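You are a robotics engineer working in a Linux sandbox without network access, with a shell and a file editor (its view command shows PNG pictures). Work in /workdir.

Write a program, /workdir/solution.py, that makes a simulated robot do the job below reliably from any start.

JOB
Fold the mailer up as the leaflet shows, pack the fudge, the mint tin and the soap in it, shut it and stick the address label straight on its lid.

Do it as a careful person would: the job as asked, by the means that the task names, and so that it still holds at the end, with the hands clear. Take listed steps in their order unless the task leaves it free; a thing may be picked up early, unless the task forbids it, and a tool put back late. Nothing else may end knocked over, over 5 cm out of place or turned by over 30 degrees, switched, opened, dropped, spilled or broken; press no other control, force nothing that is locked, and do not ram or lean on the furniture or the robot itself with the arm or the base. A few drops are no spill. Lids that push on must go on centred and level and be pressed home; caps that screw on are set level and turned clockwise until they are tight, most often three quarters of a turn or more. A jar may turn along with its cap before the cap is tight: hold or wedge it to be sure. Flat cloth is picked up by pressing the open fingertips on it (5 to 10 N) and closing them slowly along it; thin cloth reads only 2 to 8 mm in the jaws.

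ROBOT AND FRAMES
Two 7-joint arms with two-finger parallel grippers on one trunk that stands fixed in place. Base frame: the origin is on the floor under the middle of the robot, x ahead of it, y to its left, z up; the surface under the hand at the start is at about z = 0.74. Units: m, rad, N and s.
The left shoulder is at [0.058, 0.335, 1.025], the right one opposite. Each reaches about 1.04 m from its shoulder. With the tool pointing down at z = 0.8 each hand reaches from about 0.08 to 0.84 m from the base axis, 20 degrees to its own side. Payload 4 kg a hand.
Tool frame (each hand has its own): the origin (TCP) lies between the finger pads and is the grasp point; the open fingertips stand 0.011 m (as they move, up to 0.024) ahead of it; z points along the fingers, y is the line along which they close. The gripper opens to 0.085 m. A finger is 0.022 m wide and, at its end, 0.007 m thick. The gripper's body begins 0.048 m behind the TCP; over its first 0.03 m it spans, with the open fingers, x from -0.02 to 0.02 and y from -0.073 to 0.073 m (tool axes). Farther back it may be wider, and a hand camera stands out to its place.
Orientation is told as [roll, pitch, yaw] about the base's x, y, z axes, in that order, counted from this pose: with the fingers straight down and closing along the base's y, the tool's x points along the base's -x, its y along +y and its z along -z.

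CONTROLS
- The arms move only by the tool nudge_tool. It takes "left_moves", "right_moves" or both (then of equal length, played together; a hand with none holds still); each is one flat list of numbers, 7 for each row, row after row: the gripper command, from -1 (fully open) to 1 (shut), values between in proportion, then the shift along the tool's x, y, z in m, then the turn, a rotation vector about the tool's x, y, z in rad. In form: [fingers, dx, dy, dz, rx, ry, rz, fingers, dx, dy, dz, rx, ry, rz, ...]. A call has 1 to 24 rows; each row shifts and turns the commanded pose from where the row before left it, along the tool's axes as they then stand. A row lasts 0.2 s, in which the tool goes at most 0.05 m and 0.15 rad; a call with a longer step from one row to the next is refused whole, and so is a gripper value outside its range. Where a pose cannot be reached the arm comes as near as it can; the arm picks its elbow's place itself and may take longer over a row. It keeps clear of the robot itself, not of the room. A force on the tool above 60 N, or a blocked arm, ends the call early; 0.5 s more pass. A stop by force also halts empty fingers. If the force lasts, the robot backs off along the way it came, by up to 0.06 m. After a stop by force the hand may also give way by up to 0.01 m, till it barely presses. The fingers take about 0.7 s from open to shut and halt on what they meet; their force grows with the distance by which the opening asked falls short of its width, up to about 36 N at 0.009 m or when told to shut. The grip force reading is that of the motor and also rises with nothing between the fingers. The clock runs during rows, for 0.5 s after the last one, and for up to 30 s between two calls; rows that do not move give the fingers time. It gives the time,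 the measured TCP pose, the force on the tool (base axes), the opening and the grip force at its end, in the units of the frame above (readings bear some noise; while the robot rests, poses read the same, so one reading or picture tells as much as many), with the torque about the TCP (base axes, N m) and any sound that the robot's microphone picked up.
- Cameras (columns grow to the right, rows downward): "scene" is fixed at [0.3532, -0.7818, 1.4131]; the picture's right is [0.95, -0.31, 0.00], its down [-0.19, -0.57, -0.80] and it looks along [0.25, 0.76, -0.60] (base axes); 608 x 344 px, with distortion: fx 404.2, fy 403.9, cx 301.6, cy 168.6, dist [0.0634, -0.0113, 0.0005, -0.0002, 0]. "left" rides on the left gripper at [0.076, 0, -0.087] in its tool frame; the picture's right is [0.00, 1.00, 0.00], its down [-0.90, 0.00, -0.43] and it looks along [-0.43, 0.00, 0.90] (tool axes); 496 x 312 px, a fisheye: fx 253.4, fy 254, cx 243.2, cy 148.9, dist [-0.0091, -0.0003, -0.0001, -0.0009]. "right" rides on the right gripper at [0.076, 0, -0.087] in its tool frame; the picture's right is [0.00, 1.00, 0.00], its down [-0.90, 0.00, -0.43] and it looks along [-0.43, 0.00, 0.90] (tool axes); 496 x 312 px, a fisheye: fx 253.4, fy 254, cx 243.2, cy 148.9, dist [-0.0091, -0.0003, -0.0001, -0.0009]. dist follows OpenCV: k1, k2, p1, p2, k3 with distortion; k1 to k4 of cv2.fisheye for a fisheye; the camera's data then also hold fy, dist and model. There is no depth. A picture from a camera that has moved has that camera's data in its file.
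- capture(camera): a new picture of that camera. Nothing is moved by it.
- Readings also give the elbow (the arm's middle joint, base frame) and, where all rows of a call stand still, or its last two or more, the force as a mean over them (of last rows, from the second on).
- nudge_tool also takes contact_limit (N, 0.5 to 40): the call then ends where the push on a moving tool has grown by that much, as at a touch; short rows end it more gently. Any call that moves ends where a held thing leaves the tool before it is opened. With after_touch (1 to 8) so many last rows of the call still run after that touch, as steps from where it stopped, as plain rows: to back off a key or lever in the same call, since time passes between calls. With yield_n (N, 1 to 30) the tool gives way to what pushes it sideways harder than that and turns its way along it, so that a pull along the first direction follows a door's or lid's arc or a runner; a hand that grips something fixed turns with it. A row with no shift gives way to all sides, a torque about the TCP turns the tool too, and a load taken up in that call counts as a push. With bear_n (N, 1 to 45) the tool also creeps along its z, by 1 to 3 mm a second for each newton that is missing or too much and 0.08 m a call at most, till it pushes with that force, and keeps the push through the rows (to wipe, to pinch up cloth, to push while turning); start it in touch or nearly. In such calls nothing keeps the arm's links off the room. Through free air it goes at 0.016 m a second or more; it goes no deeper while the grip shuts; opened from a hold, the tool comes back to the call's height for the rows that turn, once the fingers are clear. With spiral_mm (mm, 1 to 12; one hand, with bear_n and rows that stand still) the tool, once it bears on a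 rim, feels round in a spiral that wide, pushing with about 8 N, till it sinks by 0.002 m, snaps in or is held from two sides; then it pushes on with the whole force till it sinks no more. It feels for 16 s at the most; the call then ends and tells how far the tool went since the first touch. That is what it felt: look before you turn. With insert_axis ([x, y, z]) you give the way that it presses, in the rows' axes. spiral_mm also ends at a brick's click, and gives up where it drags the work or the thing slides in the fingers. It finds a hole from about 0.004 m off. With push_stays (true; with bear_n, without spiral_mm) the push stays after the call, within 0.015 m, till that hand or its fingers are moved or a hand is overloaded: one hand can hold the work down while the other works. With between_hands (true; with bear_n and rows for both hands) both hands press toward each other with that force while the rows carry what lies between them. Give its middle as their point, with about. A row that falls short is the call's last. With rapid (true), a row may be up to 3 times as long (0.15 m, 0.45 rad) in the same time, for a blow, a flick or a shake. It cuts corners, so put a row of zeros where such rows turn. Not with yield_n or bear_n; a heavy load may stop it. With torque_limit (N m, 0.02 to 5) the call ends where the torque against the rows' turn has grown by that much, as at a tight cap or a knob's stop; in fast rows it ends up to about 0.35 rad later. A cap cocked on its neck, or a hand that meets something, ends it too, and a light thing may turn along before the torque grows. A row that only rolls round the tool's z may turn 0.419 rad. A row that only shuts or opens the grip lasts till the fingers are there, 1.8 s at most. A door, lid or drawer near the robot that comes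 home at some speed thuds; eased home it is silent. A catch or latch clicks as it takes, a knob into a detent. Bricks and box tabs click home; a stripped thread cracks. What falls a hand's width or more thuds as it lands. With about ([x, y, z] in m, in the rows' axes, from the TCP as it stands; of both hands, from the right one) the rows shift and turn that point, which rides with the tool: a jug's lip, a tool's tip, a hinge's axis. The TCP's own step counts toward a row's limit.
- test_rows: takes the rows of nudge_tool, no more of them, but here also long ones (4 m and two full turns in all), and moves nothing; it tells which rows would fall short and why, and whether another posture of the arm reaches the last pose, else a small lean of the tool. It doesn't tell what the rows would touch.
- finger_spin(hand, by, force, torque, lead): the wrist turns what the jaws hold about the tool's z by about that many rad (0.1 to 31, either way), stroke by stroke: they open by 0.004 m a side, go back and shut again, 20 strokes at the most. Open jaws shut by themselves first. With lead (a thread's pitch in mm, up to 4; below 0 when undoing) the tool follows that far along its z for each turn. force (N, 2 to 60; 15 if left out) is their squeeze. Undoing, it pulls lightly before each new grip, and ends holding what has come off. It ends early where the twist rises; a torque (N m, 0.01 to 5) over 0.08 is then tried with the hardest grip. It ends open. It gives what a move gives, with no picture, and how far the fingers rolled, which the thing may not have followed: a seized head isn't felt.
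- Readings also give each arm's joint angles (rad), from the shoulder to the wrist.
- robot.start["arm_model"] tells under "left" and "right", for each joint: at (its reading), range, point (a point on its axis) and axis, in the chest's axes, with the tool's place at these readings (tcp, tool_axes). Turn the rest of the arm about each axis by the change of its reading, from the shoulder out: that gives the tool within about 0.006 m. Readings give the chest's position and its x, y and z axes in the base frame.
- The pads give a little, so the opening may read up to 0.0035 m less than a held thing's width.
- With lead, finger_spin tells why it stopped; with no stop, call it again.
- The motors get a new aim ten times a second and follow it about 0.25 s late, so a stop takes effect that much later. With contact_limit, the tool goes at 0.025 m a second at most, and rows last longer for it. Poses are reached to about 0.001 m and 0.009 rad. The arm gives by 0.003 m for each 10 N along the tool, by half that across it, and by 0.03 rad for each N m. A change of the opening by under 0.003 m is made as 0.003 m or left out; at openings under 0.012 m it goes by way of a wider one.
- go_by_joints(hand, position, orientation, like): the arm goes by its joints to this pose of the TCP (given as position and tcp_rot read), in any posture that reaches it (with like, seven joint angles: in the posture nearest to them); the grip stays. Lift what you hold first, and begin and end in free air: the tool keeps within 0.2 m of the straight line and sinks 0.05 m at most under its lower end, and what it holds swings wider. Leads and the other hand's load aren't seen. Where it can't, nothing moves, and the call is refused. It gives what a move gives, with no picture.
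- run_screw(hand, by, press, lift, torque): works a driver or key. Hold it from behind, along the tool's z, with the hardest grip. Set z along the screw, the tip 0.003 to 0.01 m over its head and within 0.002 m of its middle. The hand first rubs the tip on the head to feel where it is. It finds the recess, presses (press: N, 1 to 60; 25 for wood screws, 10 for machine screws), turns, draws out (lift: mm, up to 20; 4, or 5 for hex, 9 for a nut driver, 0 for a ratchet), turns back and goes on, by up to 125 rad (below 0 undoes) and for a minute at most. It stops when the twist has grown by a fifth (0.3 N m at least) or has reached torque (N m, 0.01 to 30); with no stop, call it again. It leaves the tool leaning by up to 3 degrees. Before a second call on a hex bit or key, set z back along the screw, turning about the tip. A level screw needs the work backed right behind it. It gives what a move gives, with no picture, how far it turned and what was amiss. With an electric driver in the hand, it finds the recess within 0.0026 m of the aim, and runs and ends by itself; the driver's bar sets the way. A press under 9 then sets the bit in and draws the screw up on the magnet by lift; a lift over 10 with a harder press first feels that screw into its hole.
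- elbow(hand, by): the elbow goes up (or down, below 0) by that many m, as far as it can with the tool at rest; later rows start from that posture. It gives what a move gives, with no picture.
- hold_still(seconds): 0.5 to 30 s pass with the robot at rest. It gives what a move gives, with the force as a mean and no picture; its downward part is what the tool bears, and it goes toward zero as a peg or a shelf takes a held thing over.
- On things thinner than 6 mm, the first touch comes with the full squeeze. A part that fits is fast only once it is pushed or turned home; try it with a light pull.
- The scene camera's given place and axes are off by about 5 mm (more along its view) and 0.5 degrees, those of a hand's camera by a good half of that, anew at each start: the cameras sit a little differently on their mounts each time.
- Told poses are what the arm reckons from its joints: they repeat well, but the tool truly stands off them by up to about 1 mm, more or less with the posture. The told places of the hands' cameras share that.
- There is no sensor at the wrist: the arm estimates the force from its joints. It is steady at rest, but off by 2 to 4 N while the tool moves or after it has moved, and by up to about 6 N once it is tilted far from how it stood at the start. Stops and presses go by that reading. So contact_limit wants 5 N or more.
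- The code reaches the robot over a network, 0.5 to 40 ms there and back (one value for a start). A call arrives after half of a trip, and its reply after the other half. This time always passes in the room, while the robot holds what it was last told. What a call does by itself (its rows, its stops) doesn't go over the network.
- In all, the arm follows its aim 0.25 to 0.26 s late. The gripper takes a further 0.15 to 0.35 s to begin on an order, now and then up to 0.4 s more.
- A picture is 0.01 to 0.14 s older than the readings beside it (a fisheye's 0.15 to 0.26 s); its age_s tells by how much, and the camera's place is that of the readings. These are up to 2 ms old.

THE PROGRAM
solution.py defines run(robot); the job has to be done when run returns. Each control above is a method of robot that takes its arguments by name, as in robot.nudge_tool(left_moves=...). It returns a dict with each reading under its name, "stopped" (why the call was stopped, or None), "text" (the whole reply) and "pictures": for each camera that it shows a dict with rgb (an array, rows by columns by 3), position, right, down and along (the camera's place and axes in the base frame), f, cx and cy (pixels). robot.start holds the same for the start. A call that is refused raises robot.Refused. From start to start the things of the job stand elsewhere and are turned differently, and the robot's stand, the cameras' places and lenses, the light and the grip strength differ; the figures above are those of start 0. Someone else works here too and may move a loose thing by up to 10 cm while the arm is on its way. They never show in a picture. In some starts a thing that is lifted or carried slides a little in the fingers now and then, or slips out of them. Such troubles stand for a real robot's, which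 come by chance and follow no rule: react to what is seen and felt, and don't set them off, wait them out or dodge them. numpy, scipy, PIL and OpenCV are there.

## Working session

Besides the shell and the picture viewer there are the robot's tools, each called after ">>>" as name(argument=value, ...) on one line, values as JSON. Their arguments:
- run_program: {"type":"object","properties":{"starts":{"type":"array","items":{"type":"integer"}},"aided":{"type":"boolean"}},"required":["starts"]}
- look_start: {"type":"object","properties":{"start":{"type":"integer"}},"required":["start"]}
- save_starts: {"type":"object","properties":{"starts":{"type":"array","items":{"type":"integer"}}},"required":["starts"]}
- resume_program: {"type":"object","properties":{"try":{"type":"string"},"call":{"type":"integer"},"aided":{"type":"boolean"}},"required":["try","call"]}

Start 0 reads:
time_s: 0.0
left_position: [0.4989, 0.216, 1.003]
left_tcp_rot: [-0.002, 0.0, 0.0]
left_ft_force: [0.0, 0.0, 0.0]
left_ft_torque: [0.0, 0.0, 0.0]
left_opening: 0.0852
left_grip_force: 0.2
left_joint angles: [-0.302, 0.525, -0.883, 1.503, 0.412, 1.309, 2.519]
left_elbow: [0.2548, 0.3988, 1.391]
right_position: [0.4476, -0.1051, 1.0589]
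right_tcp_rot: [0.0, 0.0, -0.002]
right_ft_force: [0.0, 0.0, 0.0]
right_ft_torque: [0.0, 0.0, 0.0]
right_opening: 0.0852
right_grip_force: 0.0
right_joint angles: [0.218, 0.374, -0.454, 1.395, 0.162, 1.41, 2.47]
right_elbow: [0.209, -0.3031, 1.4182]
chest position: [-0.0002, 0.0, 1.0249]
chest axes: [[1.0, -0.0002, 0.0], [0.0002, 1.0, 0.0], [0.0, 0.0, 1.0]]
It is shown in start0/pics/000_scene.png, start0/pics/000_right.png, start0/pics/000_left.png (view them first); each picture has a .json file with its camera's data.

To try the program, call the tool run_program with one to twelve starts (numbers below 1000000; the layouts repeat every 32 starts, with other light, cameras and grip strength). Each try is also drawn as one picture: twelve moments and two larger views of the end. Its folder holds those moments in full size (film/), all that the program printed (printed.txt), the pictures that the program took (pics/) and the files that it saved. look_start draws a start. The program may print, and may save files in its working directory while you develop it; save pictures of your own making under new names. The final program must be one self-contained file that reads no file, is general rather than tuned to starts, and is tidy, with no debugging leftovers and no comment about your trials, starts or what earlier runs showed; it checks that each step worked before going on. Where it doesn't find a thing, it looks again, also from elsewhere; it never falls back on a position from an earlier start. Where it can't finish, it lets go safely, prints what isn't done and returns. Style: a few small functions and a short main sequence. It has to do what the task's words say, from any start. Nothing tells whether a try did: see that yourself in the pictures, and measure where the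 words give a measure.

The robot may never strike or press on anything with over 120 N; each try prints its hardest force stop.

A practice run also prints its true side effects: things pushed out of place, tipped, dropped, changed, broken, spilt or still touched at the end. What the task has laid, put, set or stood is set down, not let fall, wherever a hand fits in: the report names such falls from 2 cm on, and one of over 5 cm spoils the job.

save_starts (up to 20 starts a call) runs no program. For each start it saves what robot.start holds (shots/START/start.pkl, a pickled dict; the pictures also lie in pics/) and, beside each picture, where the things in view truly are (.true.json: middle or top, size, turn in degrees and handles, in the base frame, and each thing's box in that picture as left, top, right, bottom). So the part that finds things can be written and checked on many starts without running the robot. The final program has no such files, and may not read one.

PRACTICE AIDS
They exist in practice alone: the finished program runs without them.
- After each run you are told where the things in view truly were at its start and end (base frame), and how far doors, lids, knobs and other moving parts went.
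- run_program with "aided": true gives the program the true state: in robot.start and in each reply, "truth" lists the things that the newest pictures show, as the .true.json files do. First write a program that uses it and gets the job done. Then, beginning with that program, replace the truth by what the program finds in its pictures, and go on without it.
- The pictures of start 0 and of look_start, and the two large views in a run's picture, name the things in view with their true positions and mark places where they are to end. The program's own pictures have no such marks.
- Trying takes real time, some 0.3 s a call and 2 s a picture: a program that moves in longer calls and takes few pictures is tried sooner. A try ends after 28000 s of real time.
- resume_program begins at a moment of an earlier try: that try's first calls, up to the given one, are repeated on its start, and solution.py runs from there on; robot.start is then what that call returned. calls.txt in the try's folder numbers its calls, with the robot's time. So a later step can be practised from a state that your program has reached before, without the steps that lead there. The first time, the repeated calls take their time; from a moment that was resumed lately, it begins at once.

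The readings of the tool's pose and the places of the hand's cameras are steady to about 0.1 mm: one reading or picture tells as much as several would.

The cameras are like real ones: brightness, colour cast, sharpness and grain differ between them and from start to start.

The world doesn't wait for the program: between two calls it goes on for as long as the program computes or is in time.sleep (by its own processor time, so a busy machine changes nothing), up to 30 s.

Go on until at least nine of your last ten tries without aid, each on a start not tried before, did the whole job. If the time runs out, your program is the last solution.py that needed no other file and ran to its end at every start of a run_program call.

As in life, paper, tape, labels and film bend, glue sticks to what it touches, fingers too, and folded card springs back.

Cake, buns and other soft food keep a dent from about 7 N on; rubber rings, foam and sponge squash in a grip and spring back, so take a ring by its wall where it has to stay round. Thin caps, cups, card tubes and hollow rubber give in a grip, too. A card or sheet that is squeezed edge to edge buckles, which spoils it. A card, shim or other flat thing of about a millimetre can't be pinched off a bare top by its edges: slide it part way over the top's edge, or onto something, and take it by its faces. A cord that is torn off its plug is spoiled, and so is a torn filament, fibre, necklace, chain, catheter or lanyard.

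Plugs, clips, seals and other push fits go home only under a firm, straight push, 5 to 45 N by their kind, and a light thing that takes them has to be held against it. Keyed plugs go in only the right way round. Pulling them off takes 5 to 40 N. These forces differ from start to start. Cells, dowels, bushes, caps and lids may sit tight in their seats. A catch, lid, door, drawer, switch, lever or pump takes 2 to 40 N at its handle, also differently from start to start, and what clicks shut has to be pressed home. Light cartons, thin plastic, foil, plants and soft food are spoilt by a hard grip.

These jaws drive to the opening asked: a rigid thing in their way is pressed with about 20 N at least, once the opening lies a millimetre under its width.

```bash
cd /workdir && ls -laR . | head -50 && cat start0/pics/*.json
```

```text
.:
total 16
drwxr-xr-x  4 agent agent 4096 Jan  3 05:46 .
drwxr-xr-x 22 root  root  4096 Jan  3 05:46 ..
drwxr-xr-x  2 agent agent 4096 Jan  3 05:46 pics
drwxr-xr-x  3 agent agent 4096 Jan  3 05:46 start0

./pics:
total 8
drwxr-xr-x 2 agent agent 4096 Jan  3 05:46 .
drwxr-xr-x 4 agent agent 4096 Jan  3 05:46 ..

./start0:
total 12
drwxr-xr-x 3 agent agent 4096 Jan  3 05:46 .
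drwxr-xr-x 4 agent agent 4096 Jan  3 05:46 ..
drwxr-xr-x 2 agent agent 4096 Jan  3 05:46 pics

./start0/pics:
total 880
drwxr-xr-x 2 agent agent   4096 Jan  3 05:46 .
drwxr-xr-x 3 agent agent   4096 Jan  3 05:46 ..
-rw-r--r-- 1 agent agent    276 Jan  1  1970 000_left.json
-rw-r--r-- 1 agent agent 268492 Jan  1  1970 000_left.png
-rw-r--r-- 1 agent agent    275 Jan  1  1970 000_right.json
-rw-r--r-- 1 agent agent 229772 Jan  1  1970 000_right.png
-rw-r--r-- 1 agent agent    278 Jan  1  1970 000_scene.json
-rw-r--r-- 1 agent agent 376275 Jan  1  1970 000_scene.png
{"position": [0.4219, 0.2155, 1.0893], "right": [0.0015, 1.0, -0.0022], "down": [0.9021, -0.0004, 0.4315], "along": [0.4315, -0.0026, -0.9021], "f": 253.4, "cx": 243.2, "cy": 148.9, "fy": 254.0, "dist": [-0.0091, -0.0003, -0.0001, -0.0009], "model": "fisheye", "age_s": 0.202}{"position": [0.3723, -0.1041, 1.1445], "right": [0.0027, 1.0, -0.0003], "down": [0.9024, -0.0023, 0.431], "along": [0.431, -0.0014, -0.9024], "f": 253.4, "cx": 243.2, "cy": 148.9, "fy": 254.0, "dist": [-0.0091, -0.0003, -0.0001, -0.0009], "model": "fisheye", "age_s": 0.203}{"position": [0.3532, -0.7818, 1.4131], "right": [0.9509, -0.3094, 0.0], "down": [-0.1859, -0.5714, -0.7993], "along": [0.2473, 0.7601, -0.6009], "f": 404.2, "cx": 301.6, "cy": 168.6, "fy": 403.9, "dist": [0.0634, -0.0113, 0.0005, -0.0002, 0], "model": "radial", "age_s": 0.025}
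```

View /workdir/start0/pics/000_scene.png

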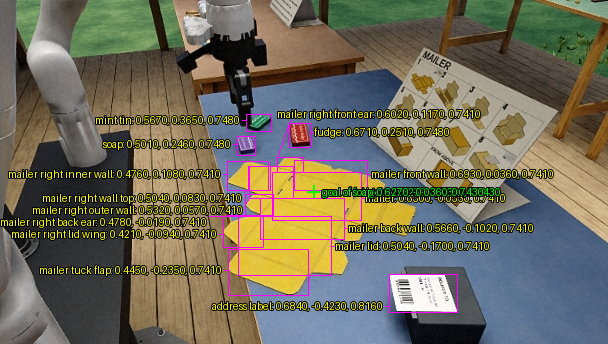

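View /workdir/start0/pics/000_right.png

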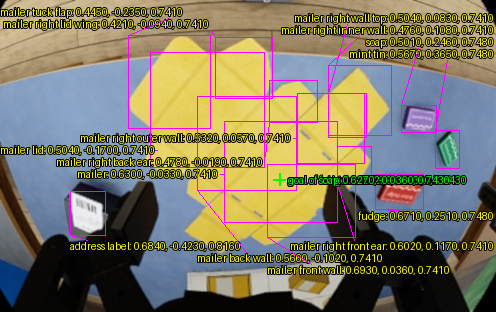

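View /workdir/start0/pics/000_left.png

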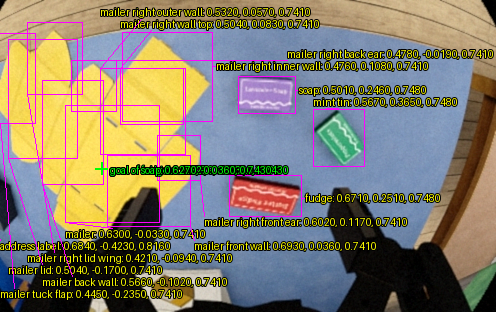

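>>> save_starts(starts=[0,1,2,3,4,5,6,7,8,9,10,11,12,13,14,15])

```text
shots/0: start.pkl, pics/000_scene.true.json, pics/000_right.true.json, pics/000_left.true.json
shots/1: start.pkl, pics/000_scene.true.json, pics/000_right.true.json, pics/000_left.true.json
shots/2: start.pkl, pics/000_scene.true.json, pics/000_right.true.json, pics/000_left.true.json
shots/3: start.pkl, pics/000_scene.true.json, pics/000_right.true.json, pics/000_left.true.json
shots/4: start.pkl, pics/000_scene.true.json, pics/000_right.true.json, pics/000_left.true.json
shots/5: start.pkl, pics/000_scene.true.json, pics/000_right.true.json, pics/000_left.true.json
shots/6: start.pkl, pics/000_scene.true.json, pics/000_right.true.json, pics/000_left.true.json
shots/7: start.pkl, pics/000_scene.true.json, pics/000_right.true.json, pics/000_left.true.json
shots/8: start.pkl, pics/000_scene.true.json, pics/000_right.true.json, pics/000_left.true.json
shots/9: start.pkl, pics/000_scene.true.json, pics/000_right.true.json, pics/000_left.true.json
shots/10: start.pkl, pics/000_scene.true.json, pics/000_right.true.json, pics/000_left.true.json
shots/11: start.pkl, pics/000_scene.true.json, pics/000_right.true.json, pics/000_left.true.json
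shots/12: start.pkl, pics/000_scene.true.json, pics/000_right.true.json, pics/000_left.true.json
shots/13: start.pkl, pics/000_scene.true.json, pics/000_right.true.json, pics/000_left.true.json
shots/14: start.pkl, pics/000_scene.true.json, pics/000_right.true.json, pics/000_left.true.json
shots/15: start.pkl, pics/000_scene.true.json, pics/000_right.true.json, pics/000_left.true.json
```

```bash
cd /workdir && ls -R shots | head -40; cat shots/0/pics/*.true.json; nproc; free -g; python3 -c "import cv2, scipy, numpy; print(cv2.__version__, scipy.__version__, numpy.__version__)"; pip list 2>/dev/null
```

```text
shots:
0
1
10
11
12
13
14
15
2
3
4
5
6
7
8
9

shots/0:
pics
start.pkl

shots/0/pics:
000_left.json
000_left.png
000_left.true.json
000_right.json
000_right.png
000_right.true.json
000_scene.json
000_scene.png
000_scene.true.json

shots/1:
pics
start.pkl

shots/1/pics:
000_left.json
000_left.png
{"time_s": 0.0, "things": [{"name": "mailer", "centre": [0.63, -0.033, 0.741], "size": [0.196, 0.118, 0.003], "yaw": 138.0, "tilt": 0, "foot_top_z": [0.74, 0.743], "box": [65, 105, 159, 222]}, {"name": "fudge", "centre": [0.671, 0.251, 0.748], "size": [0.11, 0.054, 0.016], "yaw": -102.0, "tilt": 0, "foot_top_z": [0.74, 0.756], "box": [229, 175, 301, 216]}, {"name": "mailer inside", "top": [0.627, -0.036, 0.743], "size": [0.152, 0.091], "yaw": 138.0}, {"name": "mint tin", "centre": [0.567, 0.365, 0.748], "size": [0.08, 0.048, 0.016], "yaw": -136.0, "tilt": 0, "foot_top_z": [0.74, 0.756], "box": [313, 109, 364, 166]}, {"name": "soap", "centre": [0.501, 0.246, 0.748], "size": [0.074, 0.046, 0.016], "yaw": 88.0, "tilt": 0, "foot_top_z": [0.74, 0.756], "box": [238, 76, 295, 113]}, {"name": "address label", "centre": [0.684, -0.423, 0.816], "size": [0.076, 0.1, 0.0], "yaw": -108.0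, "tilt": 0, "foot_top_z": [0.815, 0.816], "box": [-32, 175, -6, 218]}, {"name": "mailer right inner wall", "centre": [0.476, 0.108, 0.741], "handles": [[0.457, 0.125, 0.741]], "moves": "turns", "axis": [0.68, 0.74, 0.0], "pivot": [0.501, 0.085, 0.741], "now": 0.0, "shut_open": [90.0, 0.0], "box": [122, 32, 212, 121]}, {"name": "mailer right wall top", "centre": [0.504, 0.083, 0.741], "moves": "turns", "axis": [0.68, 0.74, 0.0], "pivot": [0.506, 0.08, 0.741], "now": 0.0, "shut_open": [90.0, 0.0], "box": [120, 68, 183, 124]}, {"name": "mailer right front ear", "centre": [0.602, 0.117, 0.741], "handles": [[0.585, 0.128, 0.741]], "moves": "turns", "axis": [0.68, 0.74, 0.0], "pivot": [0.623, 0.101, 0.741], "now": -0.0, "shut_open": [90.0, 0.0], "box": [157, 135, 200, 180]}, {"name": "mailer right outer wall", "centre": [0.532, 0.057, 0.741], "moves": "turns", "axis": [0.68, 0.74, 0.0], "pivot": [0.557, 0.034, 0.741], "now": -0.0, "shut_open": [90.0, 0.0], "box": [100, 68, 185, 154]}, {"name": "mailer right lid wing", "centre": [0.421, -0.094, 0.741], "handles": [[0.394, -0.084, 0.741]], "moves": "turns", "axis": [0.68, 0.74, 0.0], "pivot": [0.441, -0.11, 0.741], "now": 0.0, "shut_open": [90.0, 0.0], "box": [27, 22, 82, 94]}, {"name": "mailer lid", "centre": [0.504, -0.17, 0.741], "moves": "turns", "axis": [-0.74, 0.68, 0.0], "pivot": [0.543, -0.127, 0.741], "now": -0.0, "shut_open": [90.0, 0.0], "box": [8, 39, 77, 158]}, {"name": "mailer right back ear", "centre": [0.478, -0.019, 0.741], "handles": [[0.465, -0.002, 0.741]], "moves": "turns", "axis": [0.68, 0.74, 0.0], "pivot": [0.496, -0.038, 0.741], "now": 0.0, "shut_open": [90.0, 0.0], "box": [71, 60, 116, 111]}, {"name": "mailer back wall", "centre": [0.566, -0.102, 0.741], "moves": "turns", "axis": [-0.74, 0.68, 0.0], "pivot":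 [0.59, -0.076, 0.741], "now": -0.0, "shut_open": [90.0, 0.0], "box": [42, 80, 103, 184]}, {"name": "mailer tuck flap", "centre": [0.445, -0.235, 0.741], "handles": [[0.429, -0.252, 0.741]], "moves": "turns", "axis": [-0.74, 0.68, 0.0], "pivot": [0.466, -0.212, 0.741], "now": -0.0, "shut_open": [90.0, 0.0], "box": [-6, 33, 35, 123]}, {"name": "mailer front wall", "centre": [0.693, 0.036, 0.741], "moves": "turns", "axis": [0.74, -0.68, 0.0], "pivot": [0.669, 0.011, 0.741], "now": 0.0, "shut_open": [90.0, 0.0], "box": [107, 155, 190, 226]}]}{"time_s": 0.0, "things": [{"name": "mailer", "centre": [0.63, -0.033, 0.741], "size": [0.196, 0.118, 0.003], "yaw": 138.0, "tilt": 0, "foot_top_z": [0.74, 0.743], "box": [224, 121, 337, 222]}, {"name": "fudge", "centre": [0.671, 0.251, 0.748], "size": [0.11, 0.054, 0.016], "yaw": -102.0, "tilt": 0, "foot_top_z": [0.74, 0.756], "box": [375, 174, 423, 209]}, {"name": "mailer inside", "top": [0.627, -0.036, 0.743], "size": [0.152, 0.091], "yaw": 138.0}, {"name": "mint tin", "centre": [0.567, 0.365, 0.748], "size": [0.08, 0.048, 0.016], "yaw": -136.0, "tilt": 0, "foot_top_z": [0.74, 0.756], "box": [435, 130, 459, 168]}, {"name": "soap", "centre": [0.501, 0.246, 0.748], "size": [0.074, 0.046, 0.016], "yaw": 88.0, "tilt": 0, "foot_top_z": [0.74, 0.756], "box": [401, 105, 436, 132]}, {"name": "address label", "centre": [0.684, -0.423, 0.816], "size": [0.076, 0.1, 0.0], "yaw": -108.0, "tilt": 0, "foot_top_z": [0.815, 0.816], "box": [70, 191, 105, 235]}, {"name": "mailer right inner wall", "centre": [0.476, 0.108, 0.741], "handles": [[0.457, 0.125, 0.741]], "moves": "turns", "axis": [0.68, 0.74, 0.0], "pivot": [0.501, 0.085, 0.741], "now": 0.0, "shut_open": [90.0, 0.0], "box": [328, 65, 391, 135]}, {"name": "mailer right wall top", "centre": [0.504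, 0.083, 0.741], "moves": "turns", "axis": [0.68, 0.74, 0.0], "pivot": [0.506, 0.08, 0.741], "now": 0.0, "shut_open": [90.0, 0.0], "box": [328, 93, 366, 137]}, {"name": "mailer right front ear", "centre": [0.602, 0.117, 0.741], "handles": [[0.585, 0.128, 0.741]], "moves": "turns", "axis": [0.68, 0.74, 0.0], "pivot": [0.623, 0.101, 0.741], "now": -0.0, "shut_open": [90.0, 0.0], "box": [337, 146, 371, 183]}, {"name": "mailer right outer wall", "centre": [0.532, 0.057, 0.741], "moves": "turns", "axis": [0.68, 0.74, 0.0], "pivot": [0.557, 0.034, 0.741], "now": -0.0, "shut_open": [90.0, 0.0], "box": [297, 93, 364, 163]}, {"name": "mailer right lid wing", "centre": [0.421, -0.094, 0.741], "handles": [[0.394, -0.084, 0.741]], "moves": "turns", "axis": [0.68, 0.74, 0.0], "pivot": [0.441, -0.11, 0.741], "now": 0.0, "shut_open": [90.0, 0.0], "box": [215, 37, 272, 98]}, {"name": "mailer lid", "centre": [0.504, -0.17, 0.741], "moves": "turns", "axis": [-0.74, 0.68, 0.0], "pivot": [0.543, -0.127, 0.741], "now": -0.0, "shut_open": [90.0, 0.0], "box": [150, 52, 264, 167]}, {"name": "mailer right back ear", "centre": [0.478, -0.019, 0.741], "handles": [[0.465, -0.002, 0.741]], "moves": "turns", "axis": [0.68, 0.74, 0.0], "pivot": [0.496, -0.038, 0.741], "now": 0.0, "shut_open": [90.0, 0.0], "box": [269, 80, 317, 122]}, {"name": "mailer back wall", "centre": [0.566, -0.102, 0.741], "moves": "turns", "axis": [-0.74, 0.68, 0.0], "pivot": [0.59, -0.076, 0.741], "now": -0.0, "shut_open": [90.0, 0.0], "box": [197, 96, 296, 190]}, {"name": "mailer tuck flap", "centre": [0.445, -0.235, 0.741], "handles": [[0.429, -0.252, 0.741]], "moves": "turns", "axis": [-0.74, 0.68, 0.0], "pivot": [0.466, -0.212, 0.741], "now": -0.0, "shut_open": [90.0, 0.0], "box": [128, 35, 210, 128]}, {"name": "mailer front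 wall", "centre": [0.693, 0.036, 0.741], "moves": "turns", "axis": [0.74, -0.68, 0.0], "pivot": [0.669, 0.011, 0.741], "now": 0.0, "shut_open": [90.0, 0.0], "box": [267, 164, 355, 237]}]}{"time_s": 0.0, "things": [{"name": "mailer", "centre": [0.63, -0.033, 0.741], "size": [0.196, 0.118, 0.003], "yaw": 138.0, "tilt": 0, "foot_top_z": [0.74, 0.743], "box": [272, 172, 361, 220]}, {"name": "fudge", "centre": [0.671, 0.251, 0.748], "size": [0.11, 0.054, 0.016], "yaw": -102.0, "tilt": 0, "foot_top_z": [0.74, 0.756], "box": [289, 123, 310, 147]}, {"name": "mailer inside", "top": [0.627, -0.036, 0.743], "size": [0.152, 0.091], "yaw": 138.0}, {"name": "mint tin", "centre": [0.567, 0.365, 0.748], "size": [0.08, 0.048, 0.016], "yaw": -136.0, "tilt": 0, "foot_top_z": [0.74, 0.756], "box": [246, 114, 271, 131]}, {"name": "soap", "centre": [0.501, 0.246, 0.748], "size": [0.074, 0.046, 0.016], "yaw": 88.0, "tilt": 0, "foot_top_z": [0.74, 0.756], "box": [237, 136, 255, 155]}, {"name": "address label", "centre": [0.684, -0.423, 0.816], "size": [0.076, 0.1, 0.0], "yaw": -108.0, "tilt": 0, "foot_top_z": [0.815, 0.816], "box": [389, 274, 457, 312]}, {"name": "mailer right inner wall", "centre": [0.476, 0.108, 0.741], "handles": [[0.457, 0.125, 0.741]], "moves": "turns", "axis": [0.68, 0.74, 0.0], "pivot": [0.501, 0.085, 0.741], "now": 0.0, "shut_open": [90.0, 0.0], "box": [227, 161, 268, 190]}, {"name": "mailer right wall top", "centre": [0.504, 0.083, 0.741], "moves": "turns", "axis": [0.68, 0.74, 0.0], "pivot": [0.506, 0.08, 0.741], "now": 0.0, "shut_open": [90.0, 0.0], "box": [248, 166, 270, 190]}, {"name": "mailer right front ear", "centre": [0.602, 0.117, 0.741], "handles": [[0.585, 0.128, 0.741]], "moves": "turns", "axis": [0.68, 0.74, 0.0], "pivot": [0.623, 0.101, 0.741], "now": -0.0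, "shut_open": [90.0, 0.0], "box": [277, 157, 303, 172]}, {"name": "mailer right outer wall", "centre": [0.532, 0.057, 0.741], "moves": "turns", "axis": [0.68, 0.74, 0.0], "pivot": [0.557, 0.034, 0.741], "now": -0.0, "shut_open": [90.0, 0.0], "box": [249, 166, 293, 198]}, {"name": "mailer right lid wing", "centre": [0.421, -0.094, 0.741], "handles": [[0.394, -0.084, 0.741]], "moves": "turns", "axis": [0.68, 0.74, 0.0], "pivot": [0.441, -0.11, 0.741], "now": 0.0, "shut_open": [90.0, 0.0], "box": [223, 216, 263, 247]}, {"name": "mailer lid", "centre": [0.504, -0.17, 0.741], "moves": "turns", "axis": [-0.74, 0.68, 0.0], "pivot": [0.543, -0.127, 0.741], "now": -0.0, "shut_open": [90.0, 0.0], "box": [238, 216, 331, 275]}, {"name": "mailer right back ear", "centre": [0.478, -0.019, 0.741], "handles": [[0.465, -0.002, 0.741]], "moves": "turns", "axis": [0.68, 0.74, 0.0], "pivot": [0.496, -0.038, 0.741], "now": 0.0, "shut_open": [90.0, 0.0], "box": [245, 194, 273, 215]}, {"name": "mailer back wall", "centre": [0.566, -0.102, 0.741], "moves": "turns", "axis": [-0.74, 0.68, 0.0], "pivot": [0.59, -0.076, 0.741], "now": -0.0, "shut_open": [90.0, 0.0], "box": [260, 198, 344, 239]}, {"name": "mailer tuck flap", "centre": [0.445, -0.235, 0.741], "handles": [[0.429, -0.252, 0.741]], "moves": "turns", "axis": [-0.74, 0.68, 0.0], "pivot": [0.466, -0.212, 0.741], "now": -0.0, "shut_open": [90.0, 0.0], "box": [228, 249, 308, 295]}, {"name": "mailer front wall", "centre": [0.693, 0.036, 0.741], "moves": "turns", "axis": [0.74, -0.68, 0.0], "pivot": [0.669, 0.011, 0.741], "now": 0.0, "shut_open": [90.0, 0.0], "box": [294, 160, 367, 190]}]}2
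               total        used        free      shared  buff/cache   available
Mem:               3           0           3           0           0           3
Swap:              0           0           0
4.12.0 1.16.1 2.3.5
```

View /workdir/v/a.png

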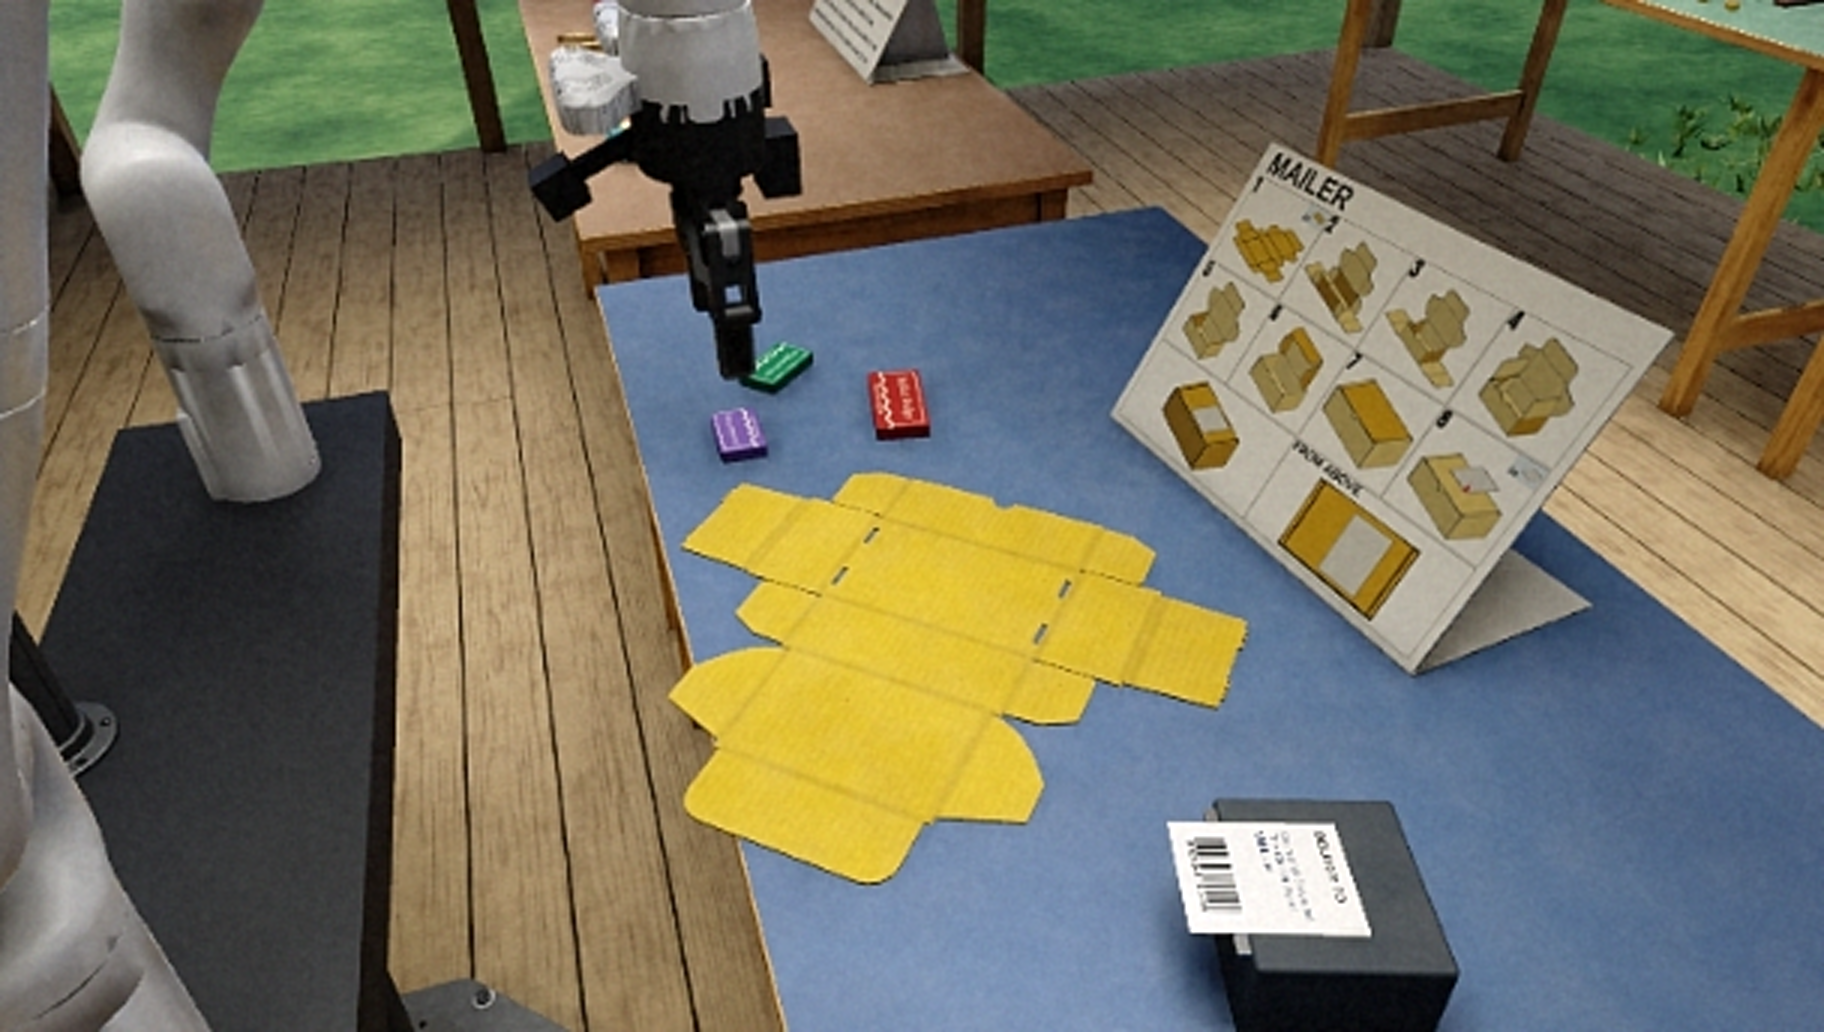

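View /workdir/v/b.png

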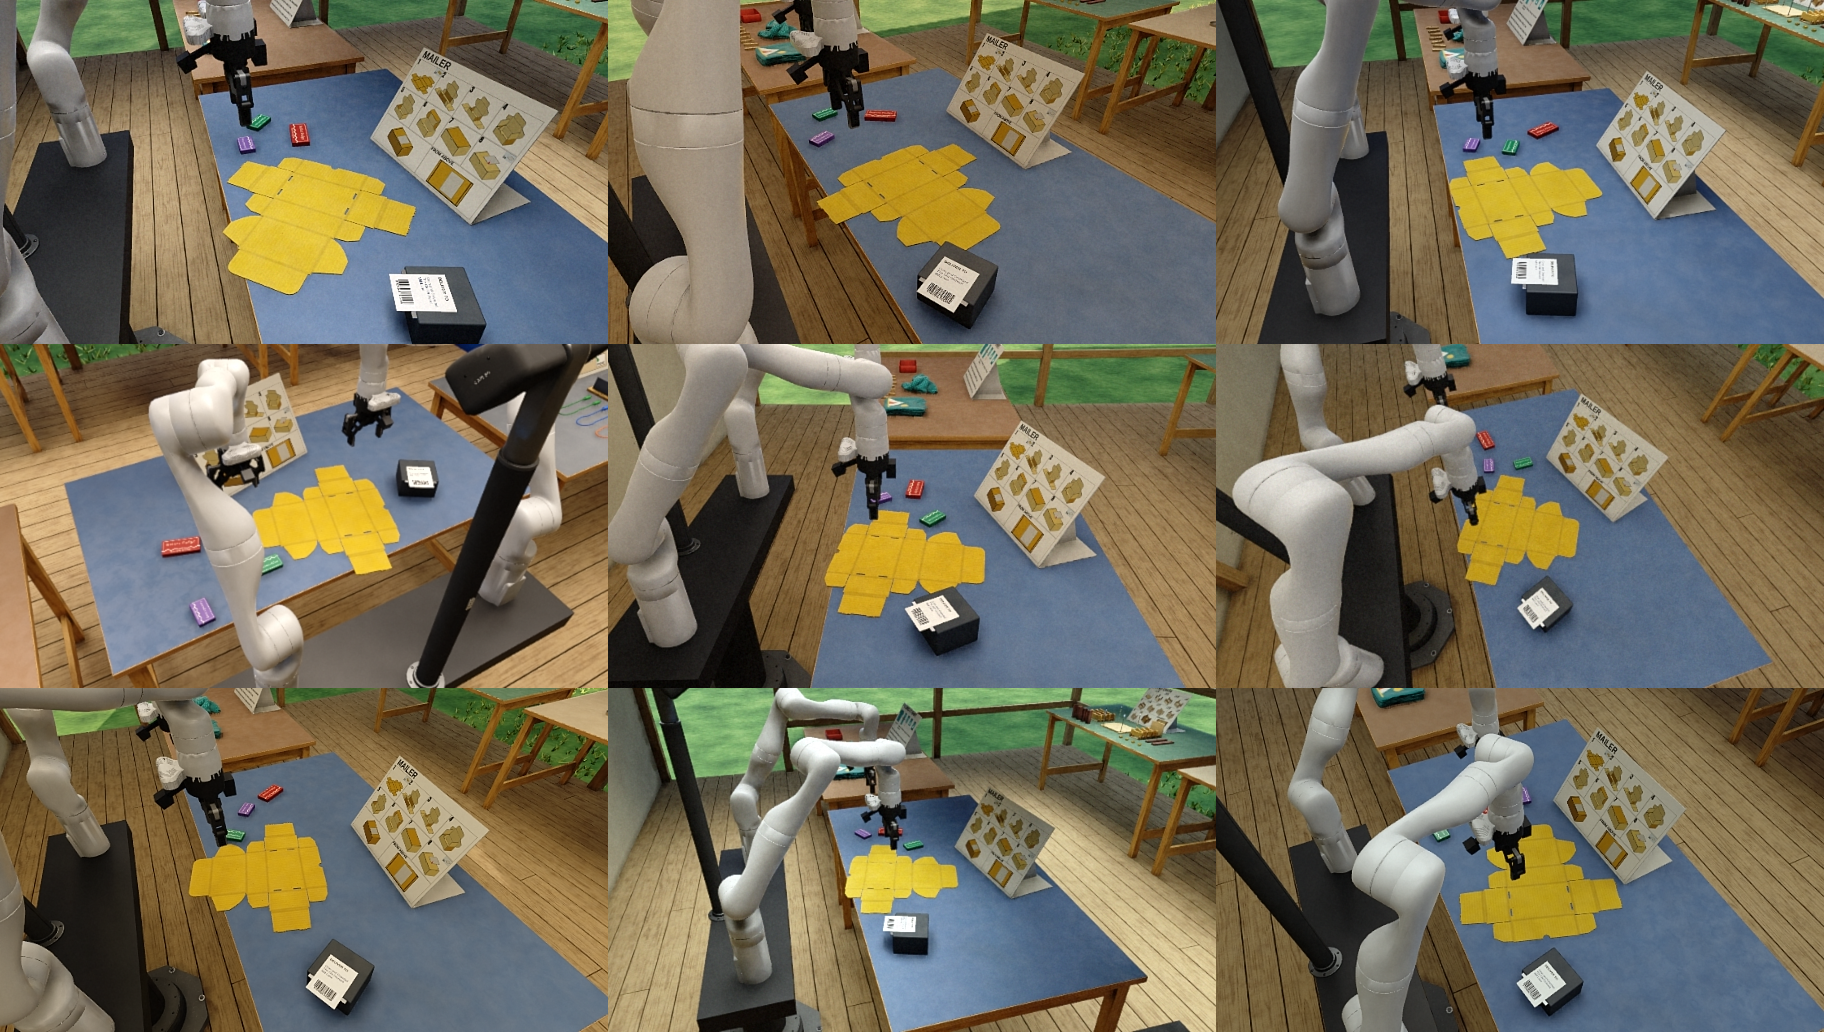

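View /workdir/v/c.png

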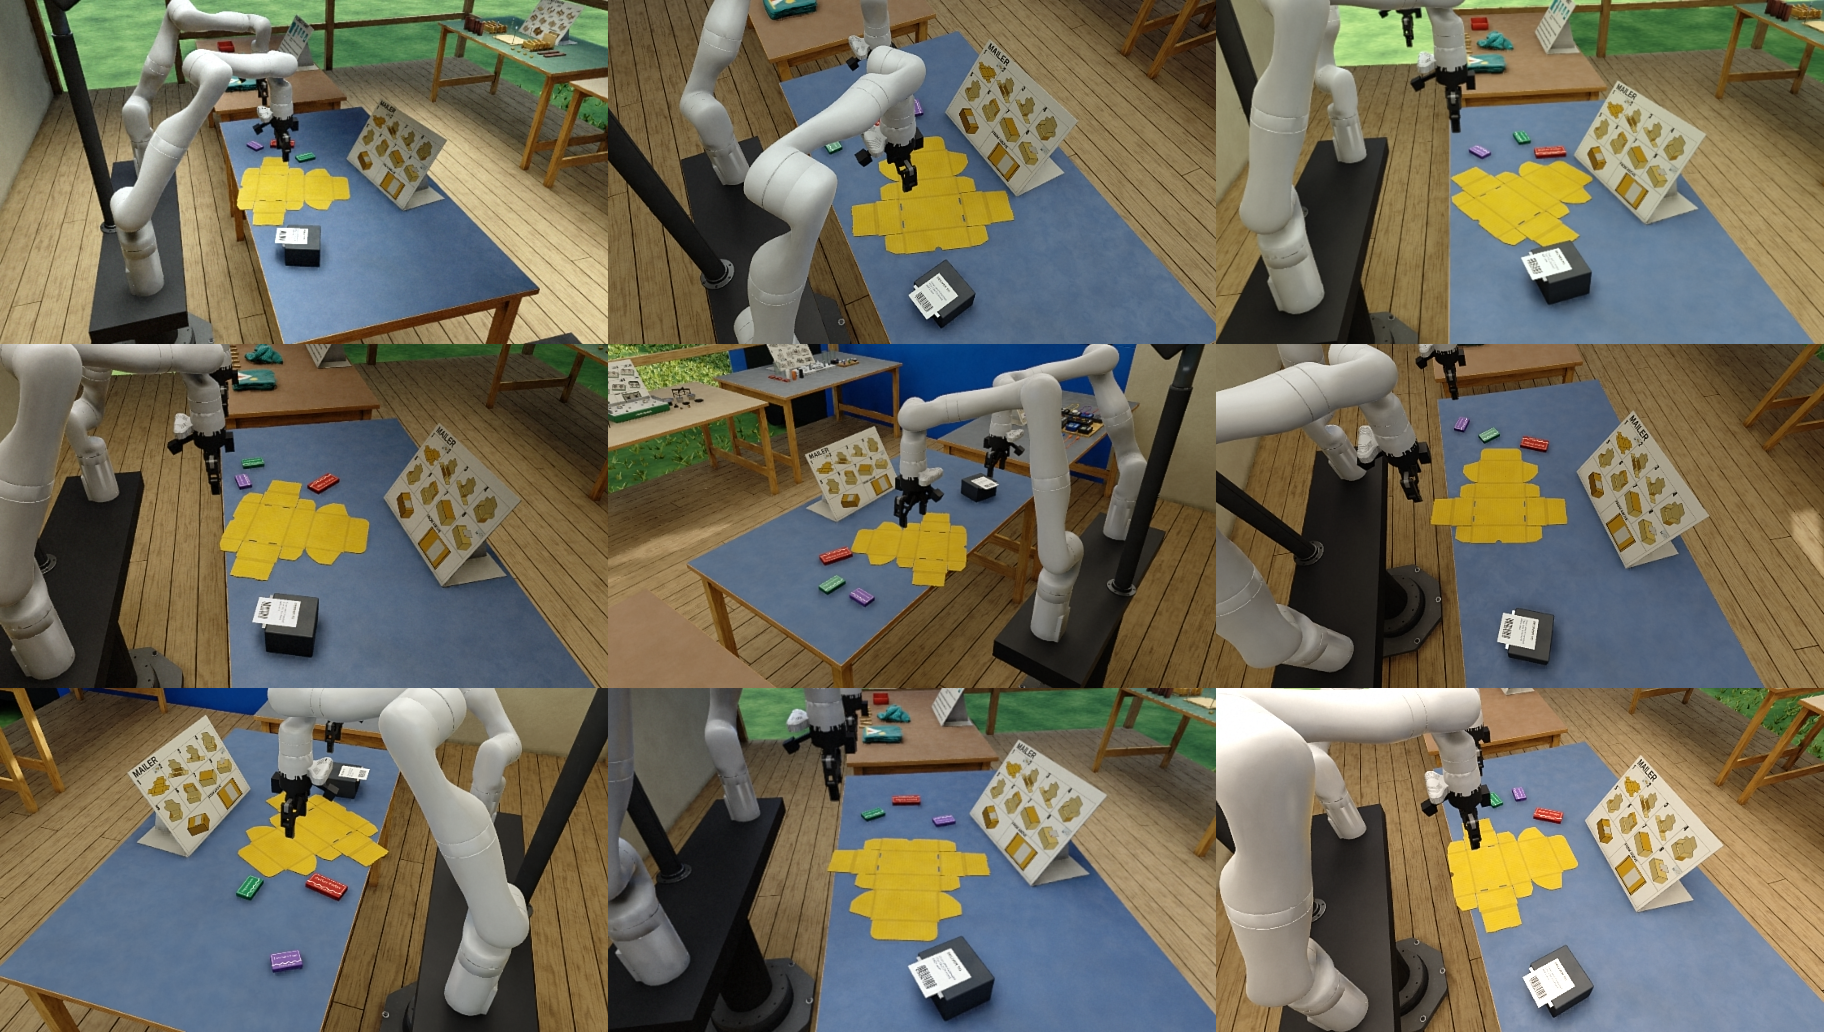

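>>> save_starts(starts=[16,17,18,19,20,21,22,23,24,25,26,27,28,29,30,31])

```text
shots/16: start.pkl, pics/000_scene.true.json, pics/000_right.true.json, pics/000_left.true.json
shots/17: start.pkl, pics/000_scene.true.json, pics/000_right.true.json, pics/000_left.true.json
shots/18: start.pkl, pics/000_scene.true.json, pics/000_right.true.json, pics/000_left.true.json
shots/19: start.pkl, pics/000_scene.true.json, pics/000_right.true.json, pics/000_left.true.json
shots/20: start.pkl, pics/000_scene.true.json, pics/000_right.true.json, pics/000_left.true.json
shots/21: start.pkl, pics/000_scene.true.json, pics/000_right.true.json, pics/000_left.true.json
shots/22: start.pkl, pics/000_scene.true.json, pics/000_right.true.json, pics/000_left.true.json
shots/23: start.pkl, pics/000_scene.true.json, pics/000_right.true.json, pics/000_left.true.json
shots/24: start.pkl, pics/000_scene.true.json, pics/000_right.true.json, pics/000_left.true.json
shots/25: start.pkl, pics/000_scene.true.json, pics/000_right.true.json, pics/000_left.true.json
shots/26: start.pkl, pics/000_scene.true.json, pics/000_right.true.json, pics/000_left.true.json
shots/27: start.pkl, pics/000_scene.true.json, pics/000_right.true.json, pics/000_left.true.json
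shots/28: start.pkl, pics/000_scene.true.json, pics/000_right.true.json, pics/000_left.true.json
shots/29: start.pkl, pics/000_scene.true.json, pics/000_right.true.json, pics/000_left.true.json
shots/30: start.pkl, pics/000_scene.true.json, pics/000_right.true.json, pics/000_left.true.json
shots/31: start.pkl, pics/000_scene.true.json, pics/000_right.true.json, pics/000_left.true.json
```

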